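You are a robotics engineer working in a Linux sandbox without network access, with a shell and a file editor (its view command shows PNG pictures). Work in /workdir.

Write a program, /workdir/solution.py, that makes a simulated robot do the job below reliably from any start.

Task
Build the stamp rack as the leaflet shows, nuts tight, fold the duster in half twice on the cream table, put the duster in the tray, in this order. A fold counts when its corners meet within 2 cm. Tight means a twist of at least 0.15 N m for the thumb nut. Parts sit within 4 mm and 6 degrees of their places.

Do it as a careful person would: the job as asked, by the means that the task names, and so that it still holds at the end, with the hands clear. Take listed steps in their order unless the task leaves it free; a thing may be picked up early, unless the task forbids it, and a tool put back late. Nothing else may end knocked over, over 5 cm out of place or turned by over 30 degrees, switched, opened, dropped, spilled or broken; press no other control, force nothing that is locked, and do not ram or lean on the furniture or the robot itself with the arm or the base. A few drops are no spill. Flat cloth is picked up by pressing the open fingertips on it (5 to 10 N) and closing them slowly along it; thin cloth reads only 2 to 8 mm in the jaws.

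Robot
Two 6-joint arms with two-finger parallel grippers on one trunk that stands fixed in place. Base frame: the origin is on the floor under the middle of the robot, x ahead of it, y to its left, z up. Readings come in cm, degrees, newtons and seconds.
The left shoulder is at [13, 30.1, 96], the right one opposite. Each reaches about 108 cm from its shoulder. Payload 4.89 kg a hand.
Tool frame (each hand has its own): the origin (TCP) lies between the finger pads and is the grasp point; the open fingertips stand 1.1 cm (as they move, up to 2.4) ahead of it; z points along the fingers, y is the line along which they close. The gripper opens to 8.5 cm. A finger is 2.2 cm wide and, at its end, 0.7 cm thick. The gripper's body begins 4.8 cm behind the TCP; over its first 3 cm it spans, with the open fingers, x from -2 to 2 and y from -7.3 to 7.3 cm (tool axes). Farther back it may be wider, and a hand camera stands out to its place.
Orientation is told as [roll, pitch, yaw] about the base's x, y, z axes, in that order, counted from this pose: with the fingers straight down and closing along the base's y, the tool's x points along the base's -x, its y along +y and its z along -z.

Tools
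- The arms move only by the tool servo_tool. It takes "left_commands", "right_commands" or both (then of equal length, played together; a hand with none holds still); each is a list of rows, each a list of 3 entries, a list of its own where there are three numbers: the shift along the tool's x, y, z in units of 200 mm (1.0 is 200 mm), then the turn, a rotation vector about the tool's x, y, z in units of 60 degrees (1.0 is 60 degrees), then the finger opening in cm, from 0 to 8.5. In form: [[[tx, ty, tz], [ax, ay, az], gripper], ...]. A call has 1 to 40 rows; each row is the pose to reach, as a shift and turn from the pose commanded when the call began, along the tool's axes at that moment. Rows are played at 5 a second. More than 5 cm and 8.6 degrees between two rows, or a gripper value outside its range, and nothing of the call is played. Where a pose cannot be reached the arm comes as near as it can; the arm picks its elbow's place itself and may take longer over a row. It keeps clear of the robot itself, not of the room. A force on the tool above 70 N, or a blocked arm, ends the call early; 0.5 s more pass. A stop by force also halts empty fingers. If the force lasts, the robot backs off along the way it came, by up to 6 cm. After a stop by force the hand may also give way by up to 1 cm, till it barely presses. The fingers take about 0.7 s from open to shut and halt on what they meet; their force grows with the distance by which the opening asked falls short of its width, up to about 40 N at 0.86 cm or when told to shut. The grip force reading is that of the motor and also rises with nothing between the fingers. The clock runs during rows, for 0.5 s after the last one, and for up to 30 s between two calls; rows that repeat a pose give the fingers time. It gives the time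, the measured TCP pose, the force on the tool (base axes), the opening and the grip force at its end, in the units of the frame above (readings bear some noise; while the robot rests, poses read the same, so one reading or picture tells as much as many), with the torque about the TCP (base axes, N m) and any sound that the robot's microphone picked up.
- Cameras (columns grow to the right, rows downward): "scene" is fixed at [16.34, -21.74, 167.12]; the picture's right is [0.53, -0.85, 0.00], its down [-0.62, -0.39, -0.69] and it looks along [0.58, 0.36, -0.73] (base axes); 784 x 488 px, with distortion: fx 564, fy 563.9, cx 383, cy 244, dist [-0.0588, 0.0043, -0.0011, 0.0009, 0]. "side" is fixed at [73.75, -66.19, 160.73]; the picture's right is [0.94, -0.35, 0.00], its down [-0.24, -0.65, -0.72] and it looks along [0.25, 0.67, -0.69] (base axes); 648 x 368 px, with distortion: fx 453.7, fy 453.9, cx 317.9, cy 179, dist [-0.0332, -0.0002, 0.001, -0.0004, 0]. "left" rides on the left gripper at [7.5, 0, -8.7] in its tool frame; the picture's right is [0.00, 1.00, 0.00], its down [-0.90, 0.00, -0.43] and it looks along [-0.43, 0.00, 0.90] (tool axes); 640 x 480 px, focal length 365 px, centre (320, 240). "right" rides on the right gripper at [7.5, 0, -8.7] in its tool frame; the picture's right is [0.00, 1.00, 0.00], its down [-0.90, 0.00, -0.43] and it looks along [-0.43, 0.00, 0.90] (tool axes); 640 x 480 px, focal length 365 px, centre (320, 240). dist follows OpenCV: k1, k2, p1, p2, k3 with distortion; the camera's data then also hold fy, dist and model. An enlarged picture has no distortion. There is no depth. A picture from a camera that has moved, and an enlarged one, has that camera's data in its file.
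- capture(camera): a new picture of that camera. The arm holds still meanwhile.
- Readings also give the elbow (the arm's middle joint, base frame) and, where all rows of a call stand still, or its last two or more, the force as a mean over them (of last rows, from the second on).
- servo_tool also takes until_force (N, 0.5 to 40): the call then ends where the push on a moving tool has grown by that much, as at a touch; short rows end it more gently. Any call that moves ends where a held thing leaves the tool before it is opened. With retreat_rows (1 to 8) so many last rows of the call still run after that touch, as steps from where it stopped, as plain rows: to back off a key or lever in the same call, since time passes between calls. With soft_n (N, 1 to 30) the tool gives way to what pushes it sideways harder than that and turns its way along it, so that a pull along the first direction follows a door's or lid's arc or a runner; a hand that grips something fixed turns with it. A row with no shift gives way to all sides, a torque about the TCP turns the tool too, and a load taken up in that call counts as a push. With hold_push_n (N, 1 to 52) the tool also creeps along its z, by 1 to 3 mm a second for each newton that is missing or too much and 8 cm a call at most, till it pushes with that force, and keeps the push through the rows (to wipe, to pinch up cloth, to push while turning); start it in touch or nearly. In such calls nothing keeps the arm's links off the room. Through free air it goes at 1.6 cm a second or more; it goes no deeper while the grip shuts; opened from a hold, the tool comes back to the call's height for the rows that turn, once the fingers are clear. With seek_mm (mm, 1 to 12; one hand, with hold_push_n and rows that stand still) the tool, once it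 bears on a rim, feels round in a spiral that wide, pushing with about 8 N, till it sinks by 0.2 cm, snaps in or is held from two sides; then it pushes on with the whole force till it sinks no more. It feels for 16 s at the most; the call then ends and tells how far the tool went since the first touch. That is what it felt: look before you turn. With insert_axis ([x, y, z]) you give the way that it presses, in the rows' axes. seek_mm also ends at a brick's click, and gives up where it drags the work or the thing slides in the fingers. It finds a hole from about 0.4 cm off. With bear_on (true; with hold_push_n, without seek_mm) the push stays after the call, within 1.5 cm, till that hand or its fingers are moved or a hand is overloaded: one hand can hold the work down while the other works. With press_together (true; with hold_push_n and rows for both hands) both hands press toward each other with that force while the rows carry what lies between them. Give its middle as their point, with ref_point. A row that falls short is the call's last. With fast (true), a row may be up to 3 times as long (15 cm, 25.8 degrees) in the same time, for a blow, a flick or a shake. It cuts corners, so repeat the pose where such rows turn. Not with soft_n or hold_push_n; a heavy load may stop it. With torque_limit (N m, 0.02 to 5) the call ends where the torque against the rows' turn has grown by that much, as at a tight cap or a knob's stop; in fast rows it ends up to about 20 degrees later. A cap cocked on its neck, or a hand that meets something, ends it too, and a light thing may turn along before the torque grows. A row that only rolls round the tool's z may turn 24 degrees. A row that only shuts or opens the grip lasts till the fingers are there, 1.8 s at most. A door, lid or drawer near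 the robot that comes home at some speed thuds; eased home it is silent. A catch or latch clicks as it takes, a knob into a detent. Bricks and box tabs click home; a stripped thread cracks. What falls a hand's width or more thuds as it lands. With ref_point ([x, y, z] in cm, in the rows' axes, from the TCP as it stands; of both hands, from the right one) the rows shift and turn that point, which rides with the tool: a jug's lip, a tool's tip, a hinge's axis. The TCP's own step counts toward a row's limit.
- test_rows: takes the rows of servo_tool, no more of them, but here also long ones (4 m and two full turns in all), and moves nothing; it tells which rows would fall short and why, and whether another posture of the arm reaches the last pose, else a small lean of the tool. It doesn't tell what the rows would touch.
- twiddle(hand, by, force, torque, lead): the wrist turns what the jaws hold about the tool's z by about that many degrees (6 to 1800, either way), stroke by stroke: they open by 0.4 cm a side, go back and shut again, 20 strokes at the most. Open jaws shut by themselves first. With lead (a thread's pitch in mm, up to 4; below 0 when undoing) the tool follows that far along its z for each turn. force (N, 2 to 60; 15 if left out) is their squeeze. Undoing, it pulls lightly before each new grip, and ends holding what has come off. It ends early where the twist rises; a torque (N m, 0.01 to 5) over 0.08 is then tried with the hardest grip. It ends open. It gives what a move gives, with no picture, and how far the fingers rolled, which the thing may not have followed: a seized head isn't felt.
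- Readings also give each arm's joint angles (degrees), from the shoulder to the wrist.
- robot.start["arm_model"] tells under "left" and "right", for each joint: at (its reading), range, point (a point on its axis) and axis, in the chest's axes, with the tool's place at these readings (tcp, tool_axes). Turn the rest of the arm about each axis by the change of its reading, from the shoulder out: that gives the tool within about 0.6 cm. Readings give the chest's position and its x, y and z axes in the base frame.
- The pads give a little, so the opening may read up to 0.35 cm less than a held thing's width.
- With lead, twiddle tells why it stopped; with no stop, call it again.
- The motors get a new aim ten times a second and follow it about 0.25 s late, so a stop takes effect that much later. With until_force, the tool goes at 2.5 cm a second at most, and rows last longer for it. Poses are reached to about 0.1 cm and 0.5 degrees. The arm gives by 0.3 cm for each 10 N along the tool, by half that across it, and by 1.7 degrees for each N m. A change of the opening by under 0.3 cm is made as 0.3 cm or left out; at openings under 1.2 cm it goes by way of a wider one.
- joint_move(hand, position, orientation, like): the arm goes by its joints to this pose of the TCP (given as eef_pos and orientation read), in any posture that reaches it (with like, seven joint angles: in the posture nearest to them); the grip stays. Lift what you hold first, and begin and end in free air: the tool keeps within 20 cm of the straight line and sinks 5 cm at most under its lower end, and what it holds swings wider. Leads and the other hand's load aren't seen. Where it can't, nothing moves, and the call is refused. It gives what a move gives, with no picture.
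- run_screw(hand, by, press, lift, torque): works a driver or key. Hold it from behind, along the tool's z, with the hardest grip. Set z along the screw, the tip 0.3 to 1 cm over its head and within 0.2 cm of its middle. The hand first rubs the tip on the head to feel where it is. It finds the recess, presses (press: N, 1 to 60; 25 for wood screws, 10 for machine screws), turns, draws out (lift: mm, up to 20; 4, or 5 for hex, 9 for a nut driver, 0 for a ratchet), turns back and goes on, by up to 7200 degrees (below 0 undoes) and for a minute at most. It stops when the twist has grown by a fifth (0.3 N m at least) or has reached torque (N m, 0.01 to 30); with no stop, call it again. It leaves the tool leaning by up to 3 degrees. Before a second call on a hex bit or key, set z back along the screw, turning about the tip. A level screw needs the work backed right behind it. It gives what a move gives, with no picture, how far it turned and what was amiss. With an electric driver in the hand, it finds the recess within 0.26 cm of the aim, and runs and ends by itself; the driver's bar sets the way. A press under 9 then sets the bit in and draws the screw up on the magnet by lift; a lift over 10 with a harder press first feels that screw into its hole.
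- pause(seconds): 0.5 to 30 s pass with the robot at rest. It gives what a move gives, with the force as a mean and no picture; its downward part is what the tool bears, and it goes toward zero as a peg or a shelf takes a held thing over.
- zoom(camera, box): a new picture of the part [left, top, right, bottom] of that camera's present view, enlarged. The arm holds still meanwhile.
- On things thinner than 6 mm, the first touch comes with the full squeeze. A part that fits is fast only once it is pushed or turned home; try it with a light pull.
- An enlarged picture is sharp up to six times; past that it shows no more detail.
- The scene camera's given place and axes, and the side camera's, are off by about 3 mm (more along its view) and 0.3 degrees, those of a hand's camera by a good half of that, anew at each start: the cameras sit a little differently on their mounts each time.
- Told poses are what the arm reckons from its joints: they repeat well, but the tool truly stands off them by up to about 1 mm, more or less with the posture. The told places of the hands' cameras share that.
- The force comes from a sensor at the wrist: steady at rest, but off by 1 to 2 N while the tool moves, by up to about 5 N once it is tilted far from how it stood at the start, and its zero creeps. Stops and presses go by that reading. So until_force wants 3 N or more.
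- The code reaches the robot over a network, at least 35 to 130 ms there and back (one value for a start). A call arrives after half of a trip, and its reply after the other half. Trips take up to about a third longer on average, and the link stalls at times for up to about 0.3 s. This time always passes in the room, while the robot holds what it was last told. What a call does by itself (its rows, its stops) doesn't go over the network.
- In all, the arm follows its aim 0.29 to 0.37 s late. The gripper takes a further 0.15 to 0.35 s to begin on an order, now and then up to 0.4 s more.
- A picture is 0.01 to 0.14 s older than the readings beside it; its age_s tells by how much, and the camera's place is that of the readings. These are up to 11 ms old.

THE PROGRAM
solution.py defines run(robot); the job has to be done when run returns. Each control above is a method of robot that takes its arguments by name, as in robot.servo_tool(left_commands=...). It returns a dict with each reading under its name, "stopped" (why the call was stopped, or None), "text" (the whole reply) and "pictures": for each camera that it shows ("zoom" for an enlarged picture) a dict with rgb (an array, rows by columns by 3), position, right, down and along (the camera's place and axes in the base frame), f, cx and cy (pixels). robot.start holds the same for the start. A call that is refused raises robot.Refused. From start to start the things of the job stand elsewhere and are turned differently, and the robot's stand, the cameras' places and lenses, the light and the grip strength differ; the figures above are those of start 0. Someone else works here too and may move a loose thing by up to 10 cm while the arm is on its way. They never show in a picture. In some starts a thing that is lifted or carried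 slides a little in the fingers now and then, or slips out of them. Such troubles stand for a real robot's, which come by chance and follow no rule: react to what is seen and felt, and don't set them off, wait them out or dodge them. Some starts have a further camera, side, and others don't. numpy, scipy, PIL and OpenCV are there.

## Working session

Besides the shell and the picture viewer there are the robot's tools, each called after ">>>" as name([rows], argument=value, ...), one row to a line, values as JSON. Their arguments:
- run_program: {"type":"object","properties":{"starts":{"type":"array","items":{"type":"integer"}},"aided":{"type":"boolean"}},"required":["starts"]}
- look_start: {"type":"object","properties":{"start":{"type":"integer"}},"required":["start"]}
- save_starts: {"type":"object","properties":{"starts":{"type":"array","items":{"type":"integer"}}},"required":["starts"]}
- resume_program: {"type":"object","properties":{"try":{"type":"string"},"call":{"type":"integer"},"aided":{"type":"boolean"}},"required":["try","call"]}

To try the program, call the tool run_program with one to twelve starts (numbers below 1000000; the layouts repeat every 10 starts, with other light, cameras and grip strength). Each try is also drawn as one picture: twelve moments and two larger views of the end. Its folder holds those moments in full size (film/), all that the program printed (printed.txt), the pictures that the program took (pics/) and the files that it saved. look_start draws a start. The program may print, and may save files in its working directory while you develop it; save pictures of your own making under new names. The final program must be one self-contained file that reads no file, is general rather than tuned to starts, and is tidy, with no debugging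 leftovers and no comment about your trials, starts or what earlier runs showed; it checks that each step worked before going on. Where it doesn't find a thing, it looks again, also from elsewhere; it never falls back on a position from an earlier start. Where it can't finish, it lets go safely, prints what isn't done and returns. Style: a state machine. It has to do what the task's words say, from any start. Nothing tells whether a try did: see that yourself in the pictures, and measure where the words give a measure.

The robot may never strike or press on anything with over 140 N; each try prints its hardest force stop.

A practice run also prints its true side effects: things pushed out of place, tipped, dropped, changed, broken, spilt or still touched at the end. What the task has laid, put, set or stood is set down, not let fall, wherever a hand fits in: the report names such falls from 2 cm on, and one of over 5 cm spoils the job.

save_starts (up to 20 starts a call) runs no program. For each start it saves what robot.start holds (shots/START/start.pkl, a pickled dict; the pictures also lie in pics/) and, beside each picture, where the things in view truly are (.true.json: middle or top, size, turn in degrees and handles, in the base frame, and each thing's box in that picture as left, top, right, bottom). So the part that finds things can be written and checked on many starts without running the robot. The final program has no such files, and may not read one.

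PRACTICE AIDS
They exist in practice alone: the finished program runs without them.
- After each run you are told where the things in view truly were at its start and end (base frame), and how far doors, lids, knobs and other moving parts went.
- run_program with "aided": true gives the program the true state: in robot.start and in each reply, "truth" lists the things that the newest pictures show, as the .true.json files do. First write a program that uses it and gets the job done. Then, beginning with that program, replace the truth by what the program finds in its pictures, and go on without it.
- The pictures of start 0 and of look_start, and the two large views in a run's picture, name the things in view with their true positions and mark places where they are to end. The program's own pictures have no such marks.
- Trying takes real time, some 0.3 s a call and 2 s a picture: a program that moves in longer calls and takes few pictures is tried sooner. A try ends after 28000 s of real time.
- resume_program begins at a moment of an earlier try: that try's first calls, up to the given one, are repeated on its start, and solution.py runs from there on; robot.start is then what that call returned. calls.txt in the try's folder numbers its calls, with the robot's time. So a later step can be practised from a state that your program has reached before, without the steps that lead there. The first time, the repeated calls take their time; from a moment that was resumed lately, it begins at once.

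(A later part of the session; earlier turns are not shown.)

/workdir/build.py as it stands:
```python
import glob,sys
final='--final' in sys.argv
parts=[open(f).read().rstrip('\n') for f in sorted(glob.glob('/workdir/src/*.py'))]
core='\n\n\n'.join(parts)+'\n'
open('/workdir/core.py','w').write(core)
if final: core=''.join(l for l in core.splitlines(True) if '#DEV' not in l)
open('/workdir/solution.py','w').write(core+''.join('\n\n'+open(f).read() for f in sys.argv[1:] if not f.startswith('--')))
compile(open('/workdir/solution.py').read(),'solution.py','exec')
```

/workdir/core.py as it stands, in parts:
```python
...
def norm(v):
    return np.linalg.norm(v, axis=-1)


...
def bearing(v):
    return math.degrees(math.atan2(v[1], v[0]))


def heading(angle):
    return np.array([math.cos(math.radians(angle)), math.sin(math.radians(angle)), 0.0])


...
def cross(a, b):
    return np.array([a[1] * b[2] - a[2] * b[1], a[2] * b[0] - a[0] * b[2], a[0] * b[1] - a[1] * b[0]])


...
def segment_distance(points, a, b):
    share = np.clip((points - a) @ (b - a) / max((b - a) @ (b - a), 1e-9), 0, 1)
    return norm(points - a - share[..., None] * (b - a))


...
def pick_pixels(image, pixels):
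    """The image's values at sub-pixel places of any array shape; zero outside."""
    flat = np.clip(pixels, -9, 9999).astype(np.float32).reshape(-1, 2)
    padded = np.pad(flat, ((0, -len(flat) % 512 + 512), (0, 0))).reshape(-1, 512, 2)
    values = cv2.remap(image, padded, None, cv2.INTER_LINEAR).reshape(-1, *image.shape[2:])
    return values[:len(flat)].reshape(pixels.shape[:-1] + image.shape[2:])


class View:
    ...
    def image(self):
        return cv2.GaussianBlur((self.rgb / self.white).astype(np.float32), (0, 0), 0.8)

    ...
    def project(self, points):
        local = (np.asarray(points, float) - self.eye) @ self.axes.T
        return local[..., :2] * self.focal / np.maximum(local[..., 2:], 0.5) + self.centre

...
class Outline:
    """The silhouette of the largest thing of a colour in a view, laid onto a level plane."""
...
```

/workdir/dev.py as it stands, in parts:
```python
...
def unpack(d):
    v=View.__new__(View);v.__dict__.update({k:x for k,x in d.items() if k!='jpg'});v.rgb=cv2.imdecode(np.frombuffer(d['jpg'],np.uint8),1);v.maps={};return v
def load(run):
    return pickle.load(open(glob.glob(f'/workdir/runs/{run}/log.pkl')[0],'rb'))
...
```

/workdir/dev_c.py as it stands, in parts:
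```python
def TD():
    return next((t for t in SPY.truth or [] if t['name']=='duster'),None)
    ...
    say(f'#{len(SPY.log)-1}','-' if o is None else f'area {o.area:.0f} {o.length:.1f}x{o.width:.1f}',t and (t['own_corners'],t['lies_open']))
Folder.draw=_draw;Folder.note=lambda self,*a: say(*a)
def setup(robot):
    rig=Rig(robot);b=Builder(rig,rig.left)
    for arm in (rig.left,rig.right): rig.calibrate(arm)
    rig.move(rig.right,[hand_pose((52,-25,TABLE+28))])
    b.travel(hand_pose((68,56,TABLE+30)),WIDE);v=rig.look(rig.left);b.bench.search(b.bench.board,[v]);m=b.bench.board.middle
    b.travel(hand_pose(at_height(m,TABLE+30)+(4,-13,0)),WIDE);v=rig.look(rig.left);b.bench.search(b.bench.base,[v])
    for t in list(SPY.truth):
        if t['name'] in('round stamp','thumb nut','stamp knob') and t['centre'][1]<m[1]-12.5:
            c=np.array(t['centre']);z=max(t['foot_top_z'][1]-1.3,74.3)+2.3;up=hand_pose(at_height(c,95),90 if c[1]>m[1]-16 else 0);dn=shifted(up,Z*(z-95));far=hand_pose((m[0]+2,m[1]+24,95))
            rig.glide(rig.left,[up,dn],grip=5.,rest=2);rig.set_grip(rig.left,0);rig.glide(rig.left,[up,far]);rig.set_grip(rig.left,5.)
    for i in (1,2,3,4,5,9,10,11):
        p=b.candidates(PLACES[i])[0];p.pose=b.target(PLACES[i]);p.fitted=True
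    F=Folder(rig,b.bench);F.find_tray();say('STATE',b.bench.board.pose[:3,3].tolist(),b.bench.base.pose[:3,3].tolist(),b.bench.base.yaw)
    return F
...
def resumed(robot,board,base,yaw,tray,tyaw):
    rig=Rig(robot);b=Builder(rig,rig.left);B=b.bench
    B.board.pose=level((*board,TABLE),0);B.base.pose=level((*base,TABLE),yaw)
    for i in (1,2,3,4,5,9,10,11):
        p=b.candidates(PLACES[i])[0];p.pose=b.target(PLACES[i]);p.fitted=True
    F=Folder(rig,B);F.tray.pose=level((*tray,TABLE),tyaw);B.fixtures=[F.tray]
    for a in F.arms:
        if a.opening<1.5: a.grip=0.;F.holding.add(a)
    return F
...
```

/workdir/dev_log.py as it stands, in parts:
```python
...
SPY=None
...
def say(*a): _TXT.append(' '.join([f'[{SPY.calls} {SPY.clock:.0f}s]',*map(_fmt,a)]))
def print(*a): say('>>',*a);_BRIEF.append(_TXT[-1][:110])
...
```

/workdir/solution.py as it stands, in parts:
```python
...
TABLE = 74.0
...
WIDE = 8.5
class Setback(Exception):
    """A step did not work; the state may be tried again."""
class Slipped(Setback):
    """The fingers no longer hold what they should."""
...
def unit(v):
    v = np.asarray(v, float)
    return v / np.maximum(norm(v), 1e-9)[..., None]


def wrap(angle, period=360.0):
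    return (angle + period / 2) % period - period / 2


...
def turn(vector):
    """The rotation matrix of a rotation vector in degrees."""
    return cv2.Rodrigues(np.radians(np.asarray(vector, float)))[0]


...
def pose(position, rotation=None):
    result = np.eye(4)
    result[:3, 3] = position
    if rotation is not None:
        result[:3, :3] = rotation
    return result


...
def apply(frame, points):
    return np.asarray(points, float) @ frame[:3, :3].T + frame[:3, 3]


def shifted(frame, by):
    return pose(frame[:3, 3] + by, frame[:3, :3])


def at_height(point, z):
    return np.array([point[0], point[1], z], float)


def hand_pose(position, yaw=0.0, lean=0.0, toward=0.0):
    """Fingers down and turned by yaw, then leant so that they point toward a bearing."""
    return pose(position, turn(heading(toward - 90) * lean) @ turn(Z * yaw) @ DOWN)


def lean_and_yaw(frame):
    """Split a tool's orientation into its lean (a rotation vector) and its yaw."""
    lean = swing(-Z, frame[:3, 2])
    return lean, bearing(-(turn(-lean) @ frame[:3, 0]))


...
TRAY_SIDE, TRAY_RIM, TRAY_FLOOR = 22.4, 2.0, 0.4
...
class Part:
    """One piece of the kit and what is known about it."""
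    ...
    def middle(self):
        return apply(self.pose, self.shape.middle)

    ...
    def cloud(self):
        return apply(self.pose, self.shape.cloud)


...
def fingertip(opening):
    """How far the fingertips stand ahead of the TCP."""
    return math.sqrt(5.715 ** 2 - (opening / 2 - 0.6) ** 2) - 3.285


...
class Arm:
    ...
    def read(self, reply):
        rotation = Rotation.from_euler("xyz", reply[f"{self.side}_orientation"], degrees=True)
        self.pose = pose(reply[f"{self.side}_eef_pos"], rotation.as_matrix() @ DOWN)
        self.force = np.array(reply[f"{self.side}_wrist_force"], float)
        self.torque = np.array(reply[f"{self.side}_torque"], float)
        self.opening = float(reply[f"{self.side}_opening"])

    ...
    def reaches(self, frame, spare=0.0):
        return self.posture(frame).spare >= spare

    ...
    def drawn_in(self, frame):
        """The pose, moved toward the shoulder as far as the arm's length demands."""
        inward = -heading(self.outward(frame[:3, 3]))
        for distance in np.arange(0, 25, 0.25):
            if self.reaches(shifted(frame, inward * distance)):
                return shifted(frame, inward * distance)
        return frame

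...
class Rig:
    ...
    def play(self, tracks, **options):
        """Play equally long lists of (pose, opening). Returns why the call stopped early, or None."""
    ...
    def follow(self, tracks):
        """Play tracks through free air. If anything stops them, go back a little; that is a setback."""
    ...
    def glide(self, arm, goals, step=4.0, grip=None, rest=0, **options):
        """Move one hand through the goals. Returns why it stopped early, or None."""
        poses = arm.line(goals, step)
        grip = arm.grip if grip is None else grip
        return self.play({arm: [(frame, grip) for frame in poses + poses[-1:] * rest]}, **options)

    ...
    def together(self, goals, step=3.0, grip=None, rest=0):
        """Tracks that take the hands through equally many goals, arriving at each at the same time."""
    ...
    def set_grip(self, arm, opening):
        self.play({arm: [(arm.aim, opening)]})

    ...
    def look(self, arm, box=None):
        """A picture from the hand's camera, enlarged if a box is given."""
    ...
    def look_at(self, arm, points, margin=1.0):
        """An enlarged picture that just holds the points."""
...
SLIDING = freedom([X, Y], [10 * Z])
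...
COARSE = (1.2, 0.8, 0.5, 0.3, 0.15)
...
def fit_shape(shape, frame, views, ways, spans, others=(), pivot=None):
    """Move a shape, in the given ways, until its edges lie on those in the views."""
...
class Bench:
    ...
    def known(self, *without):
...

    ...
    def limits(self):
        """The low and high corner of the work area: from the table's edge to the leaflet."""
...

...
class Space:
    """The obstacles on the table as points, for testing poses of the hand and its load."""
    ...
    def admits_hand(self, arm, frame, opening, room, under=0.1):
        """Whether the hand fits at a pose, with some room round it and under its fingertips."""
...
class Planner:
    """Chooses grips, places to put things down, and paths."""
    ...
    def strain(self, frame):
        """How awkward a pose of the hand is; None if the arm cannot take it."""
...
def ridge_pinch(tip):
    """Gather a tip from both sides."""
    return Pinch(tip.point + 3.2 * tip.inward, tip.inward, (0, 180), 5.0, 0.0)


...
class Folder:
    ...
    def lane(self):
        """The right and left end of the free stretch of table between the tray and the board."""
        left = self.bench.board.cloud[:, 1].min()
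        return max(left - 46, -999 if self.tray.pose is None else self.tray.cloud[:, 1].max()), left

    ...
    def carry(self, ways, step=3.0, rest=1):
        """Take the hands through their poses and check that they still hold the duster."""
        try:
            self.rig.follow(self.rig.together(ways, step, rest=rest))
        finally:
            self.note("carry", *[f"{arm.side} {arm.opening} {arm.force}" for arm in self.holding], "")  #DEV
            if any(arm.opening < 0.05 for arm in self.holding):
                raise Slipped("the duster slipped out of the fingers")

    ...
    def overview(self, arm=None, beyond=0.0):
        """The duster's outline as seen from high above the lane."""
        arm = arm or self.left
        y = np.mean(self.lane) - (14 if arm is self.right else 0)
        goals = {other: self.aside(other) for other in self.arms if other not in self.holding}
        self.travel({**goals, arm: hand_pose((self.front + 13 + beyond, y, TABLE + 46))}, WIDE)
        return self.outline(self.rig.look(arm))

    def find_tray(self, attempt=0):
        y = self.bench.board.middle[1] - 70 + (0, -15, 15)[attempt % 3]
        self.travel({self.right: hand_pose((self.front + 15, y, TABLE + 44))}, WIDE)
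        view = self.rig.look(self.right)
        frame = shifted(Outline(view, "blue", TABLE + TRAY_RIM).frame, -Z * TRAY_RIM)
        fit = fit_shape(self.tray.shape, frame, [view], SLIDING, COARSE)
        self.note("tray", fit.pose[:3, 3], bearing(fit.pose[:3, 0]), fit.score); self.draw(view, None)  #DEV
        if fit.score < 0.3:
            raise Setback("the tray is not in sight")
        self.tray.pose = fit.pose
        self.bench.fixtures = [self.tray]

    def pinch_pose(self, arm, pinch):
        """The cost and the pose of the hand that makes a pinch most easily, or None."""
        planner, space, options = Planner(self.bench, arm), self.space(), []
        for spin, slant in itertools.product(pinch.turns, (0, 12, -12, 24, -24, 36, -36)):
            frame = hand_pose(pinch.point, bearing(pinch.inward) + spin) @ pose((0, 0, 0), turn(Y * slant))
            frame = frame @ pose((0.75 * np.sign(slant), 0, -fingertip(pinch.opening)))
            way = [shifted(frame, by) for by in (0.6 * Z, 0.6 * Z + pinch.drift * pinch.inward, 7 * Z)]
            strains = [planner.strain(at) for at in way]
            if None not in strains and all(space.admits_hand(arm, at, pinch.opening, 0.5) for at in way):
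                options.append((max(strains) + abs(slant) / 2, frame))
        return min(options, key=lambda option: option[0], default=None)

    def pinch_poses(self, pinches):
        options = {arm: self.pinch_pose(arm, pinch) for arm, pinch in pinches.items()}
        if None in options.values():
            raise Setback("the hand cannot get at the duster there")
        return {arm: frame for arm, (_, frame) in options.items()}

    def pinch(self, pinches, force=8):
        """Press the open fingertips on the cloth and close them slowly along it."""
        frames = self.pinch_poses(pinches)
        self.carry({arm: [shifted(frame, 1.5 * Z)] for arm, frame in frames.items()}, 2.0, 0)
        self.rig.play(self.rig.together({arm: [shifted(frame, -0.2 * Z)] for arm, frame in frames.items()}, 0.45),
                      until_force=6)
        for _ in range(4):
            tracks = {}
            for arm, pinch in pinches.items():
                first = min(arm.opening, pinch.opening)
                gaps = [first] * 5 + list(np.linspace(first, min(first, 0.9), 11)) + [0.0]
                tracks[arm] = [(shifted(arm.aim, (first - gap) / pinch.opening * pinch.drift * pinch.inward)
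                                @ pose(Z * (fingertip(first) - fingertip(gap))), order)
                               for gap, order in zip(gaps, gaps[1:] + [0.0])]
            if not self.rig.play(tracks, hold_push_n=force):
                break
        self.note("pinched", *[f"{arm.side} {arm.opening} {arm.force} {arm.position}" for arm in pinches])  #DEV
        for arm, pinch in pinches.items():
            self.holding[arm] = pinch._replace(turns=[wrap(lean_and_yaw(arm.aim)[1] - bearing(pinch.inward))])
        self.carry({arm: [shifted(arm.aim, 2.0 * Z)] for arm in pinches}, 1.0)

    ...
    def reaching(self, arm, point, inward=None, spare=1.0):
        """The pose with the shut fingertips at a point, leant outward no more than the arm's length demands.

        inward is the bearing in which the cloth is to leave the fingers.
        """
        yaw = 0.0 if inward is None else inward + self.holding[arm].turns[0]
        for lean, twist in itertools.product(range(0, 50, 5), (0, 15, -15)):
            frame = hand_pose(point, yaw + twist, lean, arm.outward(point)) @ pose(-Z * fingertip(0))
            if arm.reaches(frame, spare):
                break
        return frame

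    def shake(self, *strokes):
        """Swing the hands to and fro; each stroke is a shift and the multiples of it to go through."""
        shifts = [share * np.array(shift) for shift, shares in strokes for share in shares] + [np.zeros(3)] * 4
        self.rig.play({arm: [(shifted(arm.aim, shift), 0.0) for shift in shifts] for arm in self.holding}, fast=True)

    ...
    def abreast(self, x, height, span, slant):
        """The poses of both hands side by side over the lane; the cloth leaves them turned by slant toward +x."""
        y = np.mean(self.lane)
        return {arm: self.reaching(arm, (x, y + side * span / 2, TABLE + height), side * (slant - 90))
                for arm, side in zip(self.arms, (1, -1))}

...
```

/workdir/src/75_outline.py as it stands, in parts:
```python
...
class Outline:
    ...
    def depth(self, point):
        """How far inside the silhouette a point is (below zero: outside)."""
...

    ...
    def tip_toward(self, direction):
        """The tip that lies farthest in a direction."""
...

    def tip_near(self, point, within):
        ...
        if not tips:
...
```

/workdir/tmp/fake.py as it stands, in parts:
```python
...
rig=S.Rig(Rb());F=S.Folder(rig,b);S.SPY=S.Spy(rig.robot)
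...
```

```bash
cd /workdir; sed -n '/^class Space/,/^class Planner/p' src/50_plan.py; sed -n '/def strain/,/^    def [a-r,t-z]/p' src/50_plan.py; sed -n '/^class Bench/,/def search/p' src/40_bench.py
```

```text
class Space:
    """The obstacles on the table as points, for testing poses of the hand and its load."""

    def __init__(self, bench, *without):
        self.parts = bench.known(*without)
        heaps = bench.heaps
        for part in filter(lambda part: part and part.round and part.pose is not None, without):
            heaps = heaps[norm(heaps - part.middle) > part.shape.radius + 3.5]
        clouds = [part.cloud for part in self.parts + bench.fixtures] + [heaps + Z * up for up in (-1.0, 0.5, 2.0)]
        self.points = np.concatenate(clouds)
        self.points = self.points[self.points[:, 2] > TABLE + 0.15]
        self.points = self.points[np.argsort(self.points[:, 2])]
        self.far = bench.limits[1][0]

    def hits(self, frame, boxes):
        """Whether any obstacle lies in one of the boxes, which are given in the frame."""
        low, high = boxes[:, 0], boxes[:, 1]
        lowest = frame[2, 3] + np.minimum(low * frame[2, :3], high * frame[2, :3]).sum(1).min()
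        points = apply(inverse(frame), self.points[np.searchsorted(self.points[:, 2], lowest):])
        points = points[((points > low.min(0)) & (points < high.max(0))).all(1)][:, None]
        return ((points > low) & (points < high)).all(2).any()

    def admits_hand(self, arm, frame, opening, room, under=0.1):
        """Whether the hand fits at a pose, with some room round it and under its fingertips."""
        boxes = hand_boxes(round(opening, 1)).copy()
        margins = np.tile([room, room, under], (len(boxes), 1))
        margins[4:] += 0.3
        margins[-1] += 0.5
        lows = frame[2, 3] + np.minimum(boxes[:, 0] * frame[2, :3], boxes[:, 1] * frame[2, :3]).sum(1)
        fars = frame[0, 3] + np.maximum(boxes[:, 0] * frame[0, :3], boxes[:, 1] * frame[0, :3]).sum(1)
        if (lows < TABLE + margins[:, 2]).any() or (fars > self.far + 0.25 * (lows - TABLE)).any():
            return False
        if self.hits(frame, boxes + np.stack([-margins, margins], 1)):
            return False
        if frame[2, 2] > -0.8:
            joints = arm.posture(frame).joints
            return joints[:, 2].min() > TABLE + 7 and all(
                segment_distance(self.points[::5], a, b).min() > 6.5 for a, b in zip(joints, joints[1:]))
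        return True

    def admits_part(self, part, frame, room):
        """Whether a part's bounding box, grown by some room, is free at a pose."""
        hull = part.shape.hull
        return not self.hits(frame, np.array([[hull.min(0) - room, hull.max(0) + room]]))

    def covers(self, part):
        """Whether another loose part lies on the part or over it."""
        back = inverse(part.pose)
        return any(part.shape.hides(apply(back, other.cloud), apply(back, part.middle - 999 * Z), -0.2).sum() > 3
                   for other in self.parts if other.kind not in ("board", "base") and not other.fitted
                   and norm(other.middle - part.middle) < other.shape.radius + part.shape.radius)


class Planner:
    def strain(self, frame):
        """How awkward a pose of the hand is; None if the arm cannot take it."""
        posture = self.arm.posture(frame)
        if posture.spare < 0 or posture.joints[:, 1].max() > self.bench.limits[1][1] + 8:
            return None
        sideways = frame[:3, 2] @ heading(posture.pan + 90)
        lean, camera_low = angle_between(frame[:3, 2], -Z), max(-frame[2, 0], 0)
        return (abs(posture.roll) / 25 + max(1.5 - posture.spare, 0) * 3 + (lean / 20) ** 2
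                + 25 * camera_low ** 2 + 12 * sideways ** 2 + 40 * abs(frame[2, 1]))

    def leeway(self, space, frame, width):
class Bench:
    """What is known about the things on the table, and how to find them in pictures."""

    def __init__(self):
        self.board, self.base = Part("board", "oak"), Part("base", "walnut")
        self.parts = [self.board, self.base, Part("bar", "beech"), Part("post", "walnut"),
                      Part("post", "walnut"), Part("pad", "purple")]
        self.parts += [Part("stamp", colour) for colour in SLOT_Y]
        self.parts += [Part("knob", "black") for _ in SLOT_Y] + [Part("nut", "brass") for _ in range(2)]
        self.heaps = np.zeros((0, 3))
        self.fixtures = []
        self.thorough = False

    def known(self, *without):
        return [part for part in self.parts if part.pose is not None and part not in without]

    @property
    def limits(self):
        """The low and high corner of the work area: from the table's edge to the leaflet."""
        if self.board.pose is None:
            return np.array([55.0, 20.0]), np.array([100.0, 90.0])
        return self.board.middle[:2] + (-15.0, -48.0), self.board.middle[:2] + (28.0, 28.0)

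    def grid(self, pitch):
        low, high = self.limits
        xs, ys = np.meshgrid(*(np.arange(a, b, pitch) for a, b in zip(low, high)), indexing="ij")
        return np.stack([xs, ys, np.full(xs.shape, TABLE)], -1)

    def floor(self, points, *without):
        """The height of the flat surface that a thing at each point would rest on."""
        heights = np.full(np.shape(points)[:-1], TABLE)
        for part in self.known(*without):
            if part.kind in ("board", "base", "pad") and part.tilt < 6:
                local, corner = apply(inverse(part.pose), points), 2 * part.shape.middle - part.shape.hull.min(0)
                top = part.pose[2, 3] + (BOARD_TOP if part is self.board else corner[2])
                over = (np.abs(local[..., :2]) < corner[:2]).all(-1)
                heights = np.where(over, np.maximum(heights, top), heights)
        return heights

    def map_heaps(self, views):
        """Mark the large heaps of cloth, which are obstacles and no parts."""
        grid = self.grid(1.0) + 2.0 * Z
        votes = sum(view.shows(grid) * np.maximum(view.colour_at("red", grid), view.colour_at("brass", grid))
                    for view in views)
        mask = (votes > 0.4 * np.maximum(sum(view.shows(grid) for view in views), 1)) & (self.floor(grid) == TABLE)
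        mask = cv2.morphologyEx(mask.astype(np.uint8), cv2.MORPH_OPEN, np.ones((5, 5), np.uint8))
        self.heaps = grid[mask > 0]

    def patches(self, part, views, near, large):
        """Groups of places that show the part's colour and are not explained by a known part.

        Large ones, cut into tiles, are things of the same colour against which the part may lie.
        """
        pitch = 0.35 if part.round else 0.5 if part.shape.radius < 8 else 0.8
        grid = self.grid(pitch)
        grid[..., 2] = self.floor(grid, part) + 1.3
        wanted = np.ones(grid.shape[:2], bool) if near is None else norm((grid - near)[..., :2]) < 1 + part.shape.radius
        others = [other for other in self.known(part) if other.middle[2] > TABLE + 1.5 or other.round
                  or other.colour == part.colour]
        votes, count = np.zeros(wanted.shape), np.zeros(wanted.shape)
        for view in views:
            shown = view.shows(grid)
            found = wanted & shown & (view.colour_at(part.colour, grid) > 0.5)
            lowered = grid[found] + 1.6 * unit(grid[found] - view.eye) * (not part.round)
            found[found] = ~hidden_by(others, lowered, view.eye, 0.1)
            votes, count = votes + found, count + shown
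        mask = (votes > 0) & (votes >= 0.4 * count)
        mask = cv2.morphologyEx(binary_fill_holes(mask).astype(np.uint8), cv2.MORPH_OPEN, np.ones((2, 2), np.uint8))
        number, labels = cv2.connectedComponents(mask)
        groups = []
        for label in range(1, number):
            area = (labels == label).sum() * pitch ** 2
            if 0.45 * part.shape.radius < area and (area > (45 if part.round else 900)) == large:
                grown = cv2.dilate((labels == label).astype(np.uint8), np.ones((3, 3), np.uint8))
                groups.append(grid[grown > 0])
        groups = sorted(groups, key=len, reverse=True)[:6]
        if not large:
            return groups
        tiles = [np.unique(group[:, :2] // 4, axis=0, return_inverse=True)[1].ravel() for group in groups]
        return [group[tile == k] for group, tile in zip(groups, tiles) for k in range(tile.max() + 1)]

    def guesses(self, part, views, near, large):
        """Rough poses of the part, the most likely first."""
        anchor = Z * 1.1 if part.kind == "stamp" else part.shape.middle
        found = []
        for places, rotation in itertools.product(self.patches(part, views, near, large), resting_rotations(part)):
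            middle = places.mean(0)
            frame = pose(middle - rotation @ anchor, rotation)
            frame[2, 3] = middle[2] - 1.3 - (part.shape.hull @ rotation[2]).min()
            scores = outline_scores(part.shape, frame, places - middle, views, self.known(part, self.board))
            found.append((scores.max(), shifted(frame, places[scores.argmax()] - middle)))
        found.sort(key=lambda entry: -entry[0])
        flat = [entry for entry in found[3:] if abs(entry[1][2, 2]) > 0.99]
        return [frame for score, frame in found[:3 + 3 * large] + flat[:2 + 3 * large] if score > max(0.15, 0.6 * found[0][0])]

    def refine(self, part, frame, views, spans):
        """Fit a part from a rough pose; a pose that is not level has to fit clearly better."""
        others = self.known(part)
        if abs(frame[2, 2]) > 0.999:
            level_fit = fit_shape(part.shape, frame, views, SLIDING, spans, others)
            if part.round or level_fit.score > 0.6 or len(views) < 2:
                return level_fit
            fit = fit_shape(part.shape, level_fit.pose, views, FREE, spans, others)
            tipped = abs(fit.pose[2, 2]) < 0.997 and fit.score > level_fit.score + 0.08
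            return fit if tipped else level_fit
        fit = fit_shape(part.shape, frame, views, FREE if len(views) > 1 else SLIDING, spans, others)
        hull = apply(fit.pose, part.shape.hull)
        gaps = hull[:, 2] - self.floor(0.8 * hull + 0.2 * hull.mean(0), part)
        return fit._replace(score=fit.score - 0.04 - 0.2 * np.clip(abs(gaps.min()) - 0.35, 0, 1))

    def search(self, part, views, near=None):
```

```bash
cd /workdir; export PYTHONPATH=$PYTHONPATH:/workdir; cat > tmp/t1.py <<'E'
from dev import *
def hem(view,start,direction):
    best=0
    for a in range(-15,16,3):
        u=heading(bearing(direction)+a);v=cross(Z,u)
        P=start+np.arange(.6,7,.1)[:,None,None]*u+np.arange(-1.2,1.21,.04)[None,:,None]*v
        prof=np.log(pick_pixels(view.image[...,0],view.project(P))+.02).mean(0)
        r=np.abs(gaussian_filter1d(prof,1.5)-gaussian_filter1d(prof,6))[18:-18].max()
        best=max(best,r)
    return best
ims=[]
for r,n in(('013_start50',6),('013_start50',10),('013_start54',21),('017_start50',0)):
    e=load(r)[n];v=unpack(e['views'][0]);o=Outline(v,'red',74.2)
    pk=sorted(sorted(o.tips,key=lambda t:-t.point[0])[:2],key=lambda t:-t.point[1])
    a,b=pk[0].point,pk[1].point;m=(o.points[:,1]<a[1])&(o.points[:,1]>b[1])&(o.points[:,0]>o.points[:,0].min()+6)
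    q=o.points[m];N=q[np.argmax(segment_distance(q,a,b))]
    print(r,[round(t.angle) for t in pk],norm(a-b).round(1),[round(float(hem(v,N,N-t.point))*1000,1) for t in pk])
    g=np.stack(np.meshgrid(*[10-np.arange(380)/19]*2,indexing='ij'),-1);P=np.concatenate([g+N[:2]-(3,0),np.full((380,380,1),74.2)],-1)
    im=np.log(pick_pixels(v.image[...,0],v.project(P))+.02);im=np.clip(128+1200*(im-cv2.GaussianBlur(im,(0,0),8)),0,255).astype(np.uint8);ims.append(im)
cv2.imwrite('tmp/a.png',np.hstack(ims))
E
rm -f tmp/a.png; python3 tmp/t1.py
```

```text
013_start50 [95, 90] 16.7 [5.5, 2.4]
013_start50 [95, 90] 16.4 [7.6, 2.2]
013_start54 [94, 99] 14.7 [9.7, 2.0]
017_start50 [95, 87] 16.7 [6.3, 2.3]
```

View /workdir/tmp/a.png

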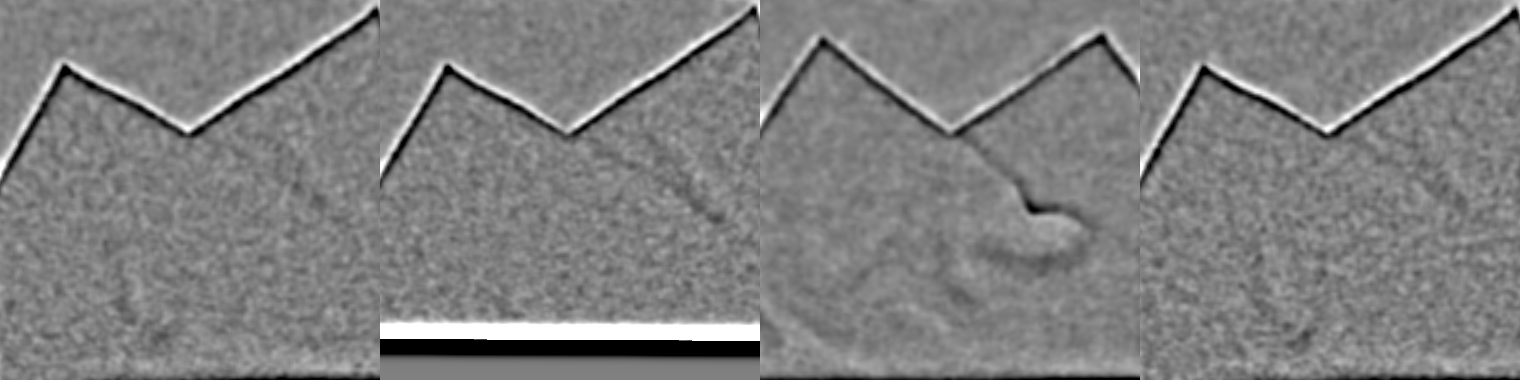

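```bash
cd /workdir; export PYTHONPATH=$PYTHONPATH:/workdir; cp src/80_cloth.py tmp/80_old.py; cat >> src/75_outline.py <<'E'

    def corner_pairs(self, shortest, longest):
        """The pairs of roughly square tips that are so far apart, the left one first."""
        corners = sorted((tip for tip in self.tips if 62 < tip.angle < 122), key=lambda tip: -tip.point[1])
        return [(a, b) for a, b in itertools.combinations(corners, 2) if shortest < norm(a.point - b.point) < longest]

    def bend(self, a, b):
        """Where the outline between two tips is farthest from the straight line, and how far that is."""
        first, last = sorted(np.argmin(norm(self.points - tip.point)) for tip in (a, b))
        arc = min(self.points[first:last + 1], np.r_[self.points[last:], self.points[:first + 1]], key=len)
        distances = segment_distance(arc, a.point, b.point)
        return arc[distances.argmax()], distances.max()

    def across(self, a, b):
        """The direction that leads squarely from the line between two tips into the silhouette."""
        normal = unit(cross(Z, b.point - a.point))
        return normal * np.sign(normal @ (self.frame[:3, 3] - a.point))


def hem_strength(view, start, direction):
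    """How clearly the edge of a layer of cloth shows on the layer under it, from a point in about a direction."""
    along, aside = np.arange(0.6, 7, 0.05)[:, None, None], np.arange(-1.2, 1.21, 0.04)[:, None]
    strengths = []
    for angle in bearing(direction) + np.arange(-15, 16, 2):
        points = start + along * heading(angle) + aside * heading(angle + 90)
        profile = np.log(pick_pixels(view.image[..., 0], view.project(points)) + 0.02).mean(0)
        strengths.append(np.abs(gaussian_filter1d(profile, 1.5) - gaussian_filter1d(profile, 6))[18:-18].max())
    return max(strengths)
E
cat > src/80_cloth.py <<'E'
# ---------------------------------------------------------------- handling cloth

LONG, SHORT = 35.4, 24.2


class Pinch(namedtuple("Pinch", "mark offset inward turns opening drift", defaults=((0, 180), 5.0, 0.0))):
    """Where and how to pinch up cloth.

    mark: a tip of the outline; offset: from there to the middle between the open fingertips; inward: the direction
    toward the rest of the cloth; turns: the hand's possible yaws, counted from that direction; drift: how far the hand
    moves inward as it shuts.
    """

    @property
    def point(self):
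        return self.mark + self.offset


def tip_pinch(tip):
    """Gather a tip from both sides."""
    return Pinch(tip.point, 3.2 * tip.inward, tip.inward)


class ClothHandler:
    """Finds, pinches up, shakes and lays down the duster with both hands."""

    def __init__(self, rig, bench):
        self.rig, self.bench = rig, bench
        self.left, self.right = self.arms = rig.left, rig.right
        self.tray = Part("tray", "blue")
        self.holding = {}

    @property
    def front(self):
        return self.bench.limits[0][0]

    @property
    def lane(self):
        """The right and left end of the free stretch of table between the tray and the board."""
        left = self.bench.board.cloud[:, 1].min()
        return max(left - 46, -999 if self.tray.pose is None else self.tray.cloud[:, 1].max()), left

    @property
    def span(self):
        """The distance between the fingertips of the two hands."""
        left, right = (apply(arm.pose, Z * fingertip(0)) for arm in self.arms)
        return norm(left - right)

    def travel(self, goals, opening):
        """Take empty hands to their poses, over the rack's height; an idle hand gets out of the way."""
        ways = {}
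        for arm in filter(lambda arm: arm not in self.holding, self.arms):
            y = self.lane[1] + 8 if arm is self.left else self.lane[0] - 20
            goal = goals.get(arm, hand_pose((self.front - 2, y, TABLE + 24)))
            height = max(min(arm.aim[2, 3], goal[2, 3]), TABLE + 18)
            ends = [shifted(end, Z * max(height - end[2, 3], 0)) for end in (arm.aim, goal)]
            far = norm((goal[:3, 3] - arm.aim[:3, 3])[:2]) > 6
            ways[arm] = [arm.drawn_in(frame) for frame in (ends if far else [arm.aim, goal]) + [goal]]
        self.rig.follow(self.rig.together(ways, 4.5, opening, rest=1))

    def carry(self, ways, step=3.0, rest=1):
        """Take the hands through their poses and check that they still hold the duster."""
        try:
            self.rig.follow(self.rig.together(ways, step, rest=rest))
        finally:
            self.note("carry", *[f"{arm.side} {arm.opening} {arm.force}" for arm in self.holding], "")  #DEV
            if any(arm.opening < 0.05 for arm in self.holding):
                raise Slipped("the duster slipped out of the fingers")

    def outline(self, view, z=TABLE + 0.2):
        rack = [part for part in self.bench.known() if part.colour in ("walnut", "red")]
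        try:  #DEV
            outline = None; outline = Outline(view, "red", z, rack)  #DEV
        finally:  #DEV
            self.draw(view, outline)  #DEV
        return Outline(view, "red", z, rack)

    def overview(self, arm, beyond=0.0):
        """The duster's outline as seen from high above the lane."""
        y = np.mean(self.lane) - (14 if self.holding else 0)
        self.travel({arm: hand_pose((self.front + 11 + beyond, y, TABLE + 46))}, WIDE)
        return self.outline(self.rig.look(arm))

    def find_tray(self, attempt=0):
        y = self.bench.board.middle[1] - 70 + (0, -15, 15)[attempt % 3]
        self.travel({self.right: hand_pose((self.front + 15, y, TABLE + 44))}, WIDE)
        view = self.rig.look(self.right)
        frame = shifted(Outline(view, "blue", TABLE + TRAY_RIM).frame, -Z * TRAY_RIM)
        fit = fit_shape(self.tray.shape, frame, [view], SLIDING, COARSE)
        self.note("tray", fit.pose[:3, 3], bearing(fit.pose[:3, 0]), fit.score); self.draw(view, None)  #DEV
        if fit.score < 0.3:
            raise Setback("the tray is not in sight")
        self.tray.pose = fit.pose
        self.bench.fixtures = [self.tray]
        return view

    def pinch_pose(self, arm, pinch):
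        """The cost and the pose of the hand that makes a pinch most easily, or None."""
        planner, space, options = Planner(self.bench, arm), Space(self.bench), []
        for spin, slant in itertools.product(pinch.turns, (0, 12, -12, 24, -24, 36, -36)):
            frame = hand_pose(pinch.point, bearing(pinch.inward) + spin) @ pose((0, 0, 0), turn(Y * slant))
            frame = frame @ pose((0.75 * np.sign(slant), 0, -fingertip(pinch.opening)))
            way = [shifted(frame, by) for by in (0.6 * Z, 0.6 * Z + pinch.drift * pinch.inward, 7 * Z)]
            strains = [planner.strain(at) for at in way]
            if None not in strains and all(space.admits_hand(arm, at, pinch.opening, 0.5) for at in way):
                options.append((max(strains) + abs(slant) / 2, frame))
        return min(options, key=lambda option: option[0], default=None)

    def pinch_poses(self, pinches):
        options = {arm: self.pinch_pose(arm, pinch) for arm, pinch in pinches.items()}
        if None in options.values():
            raise Setback("the hand cannot get at the duster there")
        return {arm: frame for arm, (_, frame) in options.items()}

    def pinch(self, pinches):
        """Press the open fingertips on the cloth and close them slowly along it."""
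        frames = self.pinch_poses(pinches)
        self.carry({arm: [shifted(frame, 1.5 * Z)] for arm, frame in frames.items()}, 2.5, 0)
        self.rig.play(self.rig.together({arm: [shifted(frame, -0.2 * Z)] for arm, frame in frames.items()}, 0.45),
                      until_force=6)
        for _ in range(4):
            tracks = {}
            for arm, pinch in pinches.items():
                first = min(arm.opening, pinch.opening)
                gaps = [first] * 5 + list(np.linspace(first, min(first, 0.9), 11)) + [0.0]
                tracks[arm] = [(shifted(arm.aim, (first - gap) / pinch.opening * pinch.drift * pinch.inward)
                                @ pose(Z * (fingertip(first) - fingertip(gap))), order)
                               for gap, order in zip(gaps, gaps[1:] + [0.0])]
            if not self.rig.play(tracks, hold_push_n=8):
                break
        self.note("pinched", *[f"{arm.side} {arm.opening} {arm.force} {arm.position}" for arm in pinches])  #DEV
        for arm, pinch in pinches.items():
            self.holding[arm] = pinch._replace(turns=[wrap(lean_and_yaw(arm.aim)[1] - bearing(pinch.inward))])
        self.carry({arm: [shifted(arm.aim, 2.0 * Z)] for arm in pinches}, 1.0)

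    def take(self, pinches, within=3.0):
        """Go to the pinches, find their marks again from close by, and make them."""
        height = max(7.0, *(norm(pinch.offset) - 3 for pinch in pinches.values()))
        self.travel({arm: shifted(frame, height * Z) for arm, frame in self.pinch_poses(pinches).items()},
                    max(pinch.opening for pinch in pinches.values()))
        marks = {arm: self.outline(self.rig.look(arm), pinch.mark[2]).tip_near(pinch.mark, within).point
                 for arm, pinch in pinches.items()}
        self.note("marks", *[marks[arm] - pinch.mark for arm, pinch in pinches.items()])  #DEV
        self.pinch({arm: pinch._replace(mark=marks[arm]) if norm(pinch.offset) < 5 else pinch
                    for arm, pinch in pinches.items()})

    def let_go(self, *arms):
        """Undo the pinches, of these hands or of both, and raise the hands."""
        tracks = {}
        for arm in arms or list(self.holding):
            pinch = self.holding.pop(arm)
            outward = -heading(lean_and_yaw(arm.aim)[1] - pinch.turns[0])
            gaps = [0.0] + list(np.linspace(0, pinch.opening + 0.8, 5))
            tracks[arm] = [(shifted(arm.aim, gap / pinch.opening * pinch.drift * outward), max(order, 1.3))
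                           for gap, order in zip(gaps, gaps[1:] + gaps[-1:])]
        self.rig.play(tracks)
        self.carry({arm: [arm.drawn_in(shifted(arm.aim, 6 * Z))] for arm in tracks}, 2.0, 0)

    def reaching(self, arm, point, inward=None, spare=1.0):
        """The pose with the shut fingertips at a point, leant outward no more than the arm's length demands.

        inward is the bearing in which the cloth is to leave the fingers.
        """
        yaw = 0.0 if inward is None else inward + self.holding[arm].turns[0]
        for lean, twist in itertools.product(range(0, 50, 5), (0, 15, -15)):
            frame = hand_pose(point, yaw + twist, lean, arm.outward(point)) @ pose(-Z * fingertip(0))
            if arm.reaches(frame, spare):
                break
        return frame

    def shake(self, *strokes):
        """Swing the hands to and fro; each stroke is a shift and the multiples of it to go through."""
        shifts = [share * np.array(shift) for shift, shares in strokes for share in shares] + [np.zeros(3)] * 4
        self.rig.play({arm: [(shifted(arm.aim, shift), 0.0) for shift in shifts] for arm in self.holding}, fast=True)

    def abreast(self, x, height, span, slant):
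        """The poses of both hands side by side over the lane; the cloth leaves them turned by slant toward +x."""
        y = min(np.mean(self.lane), self.lane[1] - span / 2 - 3)
        return {arm: self.reaching(arm, (x, y + side * span / 2, TABLE + height), side * (slant - 90))
                for arm, side in zip(self.arms, (1, -1))}

    def carry_both(self, stages, step=3.0, rest=1):
        self.carry({arm: [stage[arm] for stage in stages] for arm in self.arms}, step, rest)

    def stretch(self, height, widest, slant):
        """Lift the duster between both hands and draw it just taut. Returns the hands' distance."""
        x = self.front + 14
        self.carry_both([{arm: arm.drawn_in(shifted(arm.aim, 8 * Z)) for arm in self.arms},
                         self.abreast(x, height, max(self.span - 2.5, 21), slant)], 4.0)
        apart = {arm: [frame] for arm, frame in self.abreast(x, height, widest, slant).items()}
        self.rig.play(self.rig.together(apart, 0.25), until_force=4)
        pull = max(self.right.force[1] - self.left.force[1], 0) / 2
        span = self.span - min(pull / 6, 1.5)
        self.note("taut", self.span, pull, span)  #DEV
        self.carry_both([self.abreast(x, height, span - 0.6, slant)], rest=0)
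        return span

    @staticmethod
    def descent(drop, first, last, floor=1.2):
        """Places and heights along which a hanging cloth is laid down, drawn straight by its own drag."""
        bulge = math.copysign(3.0, last - first)
        return [(first + share * (last - first) + bulge * math.sin(math.pi * share), floor + (1 - share) * drop)
                for share in np.linspace(0, 1, 7)]

    def lay_down(self, span, drop, first, last, slant):
        """Lay down what hangs between the hands, going from first to last (counted from the table's front edge)."""
        self.carry_both([self.abreast(self.front + first, drop + 3, span, slant)], rest=2)
        self.carry_both([self.abreast(self.front + x, height, span, slant)
                         for x, height in self.descent(drop, first, last)], 2.0)

    def lay_along(self, arm, middle, direction, drop, first, last, inward):
        """Lay down what hangs from one hand, going from first to last along a line through middle."""
        way = [self.reaching(arm, middle + place * direction + height * Z, inward)
               for place, height in self.descent(drop, first, last)]
        above = shifted(way[0], 3 * Z)
        self.carry({arm: [shifted(arm.aim, Z * (above[2, 3] - arm.aim[2, 3])), above]}, 2.0, 3)
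        self.carry({arm: way}, 2.0)

    def note(self, *a): pass  #DEV
    def draw(self, *a): pass  #DEV
    def snap(self, *a): pass  #DEV
    variant = (0, 0)  #DEV
E
cat > src/85_fold.py <<'E'
# ---------------------------------------------------------------- the duster

def long_edge(outline):
    """The two corners of the long edge that shows best, or None."""
    def flaws(pair):
        a, b = pair
        return (outline.bend(a, b)[1] + abs(norm(a.point - b.point) - LONG)
                + sum(abs(tip.angle - 90) + abs(tip.sharpness - 80) for tip in pair) / 30)

    pairs = [(a, b) for a, b in outline.corner_pairs(28, LONG + 1.5)
             if outline.bend(a, b)[1] < 4.5 and a.point[1] - b.point[1] > 20]
    return min(pairs, key=flaws, default=None)


def lies_open(outline):
    """Whether the duster lies in one layer, and quite flat from one long edge to beyond its middle."""
    edge = long_edge(outline)
    if edge is None or outline.area < 0.8 * LONG * SHORT:
        return False
    a, b = edge
    flanks = [outline.depth(tip.point + reach * outline.across(a, b)) for tip in edge for reach in (5, 10, 14.5)]
    return norm(a.point - b.point) > LONG - 2 and outline.bend(a, b)[1] < 1.5 and np.abs(flanks).max() < 1.5


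class Folder(ClothHandler):
    """Spreads the duster out, folds it twice and lays it in the tray."""

    def __init__(self, rig, bench):
        super().__init__(rig, bench)
        self.tried = []

    def easiest_tip(self, outline):
        """The tip that is most like a corner and handy for the left hand; tips that failed before come last."""
        options = []
        for tip in outline.tips:
            option = self.pinch_pose(self.left, tip_pinch(tip))
            if option:
                failures = sum(norm(tip.point - point) < 3 for point in self.tried)
                options.append((option[0] + (abs(tip.angle - 90) - tip.sharpness) / 3 + 100 * failures, tip))
        if not options:
            raise Setback("the hand cannot get at any tip of the duster")
        return min(options, key=lambda option: option[0])[1]

    def trail(self, tip):
        """Shake the duster out by a tip and lay it out to the right of the left hand, which keeps hold of it.

        Returns the corner that hung lowest.
        """
        arm, x, left = self.left, self.front + 14, self.lane[1]
        self.tried.append(tip.point)
        self.take({arm: tip_pinch(tip)}, 4.0)
        self.tried = []
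        start = at_height(arm.position, TABLE + 20) - 3 * heading(arm.outward(arm.position))
        self.carry({arm: [self.reaching(arm, start, bearing(tip.inward), 5.0),
                          self.reaching(arm, (x, left - 30, TABLE + 46), -90, 5.0)]}, 4.0)
        self.shake((7 * Y, (1, 1, -1, -1) * 3), (7 * Z, (0, -1) + (1, -1) * 3 + (0,)), (7 * Y, (1, 1, -1, -1) * 3))
        way = [(x, left - back, TABLE + height) for back, height in ((45, 40), (37, 35), (11, 10), (4, 1.2))]
        self.carry({arm: [self.reaching(arm, point, -90) for point in way]})
        return self.overview(self.right).tip_toward(-Y)

    def lay_by_diagonal(self, corner):
        """Take the opposite corner too and lay the duster down doubled, with its other two corners as peaks."""
        self.take({self.right: tip_pinch(corner)})
        span = self.stretch(27, 40, 0)
        self.shake((5 * X, (-1, -1, 0.5, 0.5) * 3))
        self.lay_down(span, 18, 24, 3, 20)
        self.let_go(self.right)

    def take_long_edge(self):
        """From the doubled duster, take the upper layer's long edge by its ends."""
        outline = self.overview(self.right)
        pairs = [pair for pair in outline.corner_pairs(9, 23) if min(tip.point[0] for tip in pair) > self.front + 12]
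        if not pairs:
            raise Setback("the doubled duster does not show its two free corners")
        peaks = max(pairs, key=lambda pair: sum(tip.point[0] for tip in pair))
        notch = outline.bend(*peaks)[0]
        view = self.rig.look_at(self.right, [notch - 3 * X], 8.0)
        left, right = (hem_strength(view, notch, notch - tip.point) for tip in peaks)
        self.note("hems", 1000 * left, 1000 * right, self.variant); self.draw(view, None)  #DEV
        if right > left or self.variant[0]:
            self.take({self.right: tip_pinch(peaks[1])})
            return
        end = outline.tip_toward(-Y).point
        along = bearing(notch - end)
        self.let_go()
        self.take({self.left: tip_pinch(peaks[0]),
                   self.right: Pinch(end, 5.5 * heading(along) + 1.2 * heading(along + 90), heading(along + 45), (45, -135))})

    def lay_open(self, slant):
        """Hang the duster by the long edge that the hands hold and lay it down, leaving on the side of the slant."""
        span = self.stretch(33, 33, slant)
        self.shake((5 * X, (-1, -1, 0.5, 0.5) * 2), (5 * Z, (1, -1) * 3), (5 * X, (-1, -1, 0.5, 0.5) * 2))
        self.snap(50)  #DEV
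        self.lay_down(span, 22, *((25, 1) if slant > 0 else (-2, 21)), slant)
        self.let_go()

    def spread(self, outline):
        """Take the long edge that shows by its corners and lay the duster open."""
        edge = long_edge(outline)
        self.take({arm: tip_pinch(tip) for arm, tip in zip(self.arms, edge)})
        self.lay_open(math.copysign(45, outline.across(*edge)[0]))

    def fold_lengthwise(self, outline):
        """Lift the open duster by the middles of its short edges, so that it hangs doubled, and lay it down so."""
        a, b = long_edge(outline)
        along, across, pinches = unit(b.point - a.point), outline.across(a, b), {}
        for arm, tip, inward in zip(self.arms, (a, b), (along, -along)):
            inset = 1.8 - outline.depth(tip.point + SHORT / 2 * across)
            pinches[arm] = Pinch(tip.point, SHORT / 2 * across + inset * inward, inward)
        self.take(pinches, 1.2)
        span = self.stretch(18, 33, 0)
        self.shake((4 * X, (-1, -1, 0.5, 0.5) * 2))
        self.lay_down(span, 9.5, 20, 6, 0)
        self.let_go()

    def fold_across(self, outline):
        """Lift the strip by its middle, so that it hangs doubled again, and lay it down so."""
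        arm = self.left
        a, b = (outline.tip_toward(X + side * Y) for side in (1, -1))
        along, across = unit(b.point - a.point), outline.across(a, b)
        pinch = Pinch(a.point, (b.point - a.point) / 2 + SHORT / 4 * across, across)
        self.take({arm: pinch}, 1.2)
        self.carry({arm: [shifted(arm.aim, 1.5 * Z)]})
        self.snap(22)  #DEV
        regrip = (0, 3), (0, 3), (0.5, 3), (1.5, 3), (2.5, 3), (3, 3), (3, 3), (3, 2), (3, 1), (3, 0)
        self.rig.play({arm: [(shifted(arm.aim, -sink * Z), opening) for sink, opening in regrip]})
        self.lay_along(arm, pinch.point, along, 15, -12, 10, bearing(across))
        self.let_go()

    def put_in_tray(self, outline):
        """Take the folded duster by its last crease and lay it down along the tray."""
        arm = self.right
        a, b = (outline.tip_toward(side * X - Y) for side in (1, -1))
        inward = outline.across(a, b)
        if self.variant[1]:
            pinch, last = Pinch(a.point, (b.point - a.point) / 2 + 2.0 * inward, inward, (90, -90), 5.0, 2.5), 6.0
        else:
            pinch, last = Pinch(a.point, (b.point - a.point) / 2 + 1.2 * inward, inward), 7.5
        self.take({arm: pinch}, 1.2)
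        self.snap(22)  #DEV
        direction = heading(wrap(self.tray.yaw + 90, 90) - 90)
        self.lay_along(arm, self.tray.pose[:3, 3] + (TRAY_FLOOR + 0.3) * Z, direction, 16, -12, last, bearing(-direction))
        self.snap(30)  #DEV
        if self.variant[1]: self.holding[arm] = self.holding[arm]._replace(opening=2.0, drift=1.0)  #DEV
        self.let_go()
E
python3 - <<'E'
import re
s=open('dev_c.py').read()
s=s.replace("Folder.draw=_draw;Folder.note=lambda self,*a: say(*a)","ClothHandler.draw=_draw;ClothHandler.note=lambda self,*a: say(*a)\nClothHandler.snap=lambda F,size: snap(F,np.mean([a.position for a in F.holding],0)-Z*size/5,size)")
s=s.replace("F.holding.add(a)","F.holding[a]=Pinch(0,0,0,[0])")
s=s.replace("far=hand_pose((m[0]+2,m[1]+24,95))","far=hand_pose((m[0]-8+4*n,m[1]+24,95));n+=1").replace("    for t in list(SPY.truth):","    n=0\n    for t in list(SPY.truth):")
s=s.replace("rig.glide(rig.left,[up,far]);rig.set_grip(rig.left,5.)","rig.glide(rig.left,[up,far,shifted(far,Z*(z+1-95))],4.9);rig.set_grip(rig.left,5.);rig.glide(rig.left,[far],4.9)")
s+='''
def gaps():
    c=np.array(TD()['own_corners']);return np.sort([norm(a-b) for a,b in itertools.combinations(c,2)]).round(1)
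def rep(l,o): print(l,f'{o.area:.0f} {o.length:.1f}x{o.width:.1f}',gaps())
'''
open('dev_c.py','w').write(s)
E
cat > dev_e4.py <<'E'
def main(robot):
    SPY.limit=520;SPY.wall=1600
    F=setup(robot);L,R=F.arms;h=int(abs(robot.start['left_eef_pos'][0])*100);F.variant=(h%2,h//2%2)
    for attempt in range(6):
      try:
        o=F.overview(L,10 if attempt==0 else 0);rep('view',o)
        if lies_open(o):
            F.fold_lengthwise(o);o=F.overview(L);rep('fold1',o)
            F.fold_across(o);o=F.overview(R);rep('fold2',o)
            F.put_in_tray(o);o=F.outline(F.find_tray(),74.8);rep(f'tray{F.variant[1]}',o);return
        if o.area>500 and long_edge(o): F.spread(o);continue
        tip=F.easiest_tip(o);ls=[]
        for k in range(4):
            tip=F.trail(tip);ls.append(round(float(norm((tip.point-L.position)[:2])),1))
            if ls[-1]>33.5: break
            F.let_go()
        print('trails',ls)
        if not F.holding: continue
        F.lay_by_diagonal(tip);F.take_long_edge();F.lay_open(-45)
      except Setback as e:
        print(e)
        if F.holding: F.let_go()
E
python3 build.py dev_log.py dev_c.py dev_e4.py; python3 -m pyflakes solution.py 2>/dev/null | head; cat tmp/fake.py | head -40
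```

```text
# kinematic fake robot: checks rows and flow with canned pictures
import sys;sys.path.insert(0,'/workdir')
import solution as S, numpy as np, pickle
from dev import *
b,views,_=bench_at(load('011_start36')[-1]);b.heaps=b.heaps[:0]
class Rb:
    class Refused(Exception): pass
    start=ST0
    def __init__(s): s.p={'left':LEFT.pose,'right':RIGHT.pose};s.g={'left':8.5,'right':8.5}
    def servo_tool(s,**k):
        r=dict(ST0,stopped=None,text='')
        for side in s.p:
            p0=last=s.p[side]
            for t,a,g in k.get(side+'_commands',[]):
                p=p0@pose(np.array(t)*20,turn(np.array(a)*60));assert norm(p[:3,3]-last[:3,3])<=5 and norm(turn_vector(last[:3,:3].T@p[:3,:3]))<8.6 and 0<=g<=8.5
                if not (LEFT if side=='left' else RIGHT).reaches(p,-.3): print('unreach',side,p[:3,3])
                last=p;s.g[side]=g
            s.p[side]=last;r[side+'_eef_pos']=last[:3,3];r[side+'_orientation']=Rotation.from_matrix(last[:3,:3]@DOWN).as_euler('xyz',degrees=True);r[side+'_opening']=max(s.g[side],.3)
        return r
rig=S.Rig(Rb());F=S.Folder(rig,b);S.SPY=S.Spy(rig.robot)
v=views[1];v.__class__=S.View;rig.look=lambda *a:v;S.setup=lambda r:F;S.scene=lambda F:0;S.TD=lambda:dict(lies_open=0,own_corners=[[0,0,0]]*4)
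S.Outline.tip_near=lambda s,p,w:min(s.tips,key=lambda t:norm(t.point-p))
S.main(None);print('\n'.join(S._BRIEF))
```

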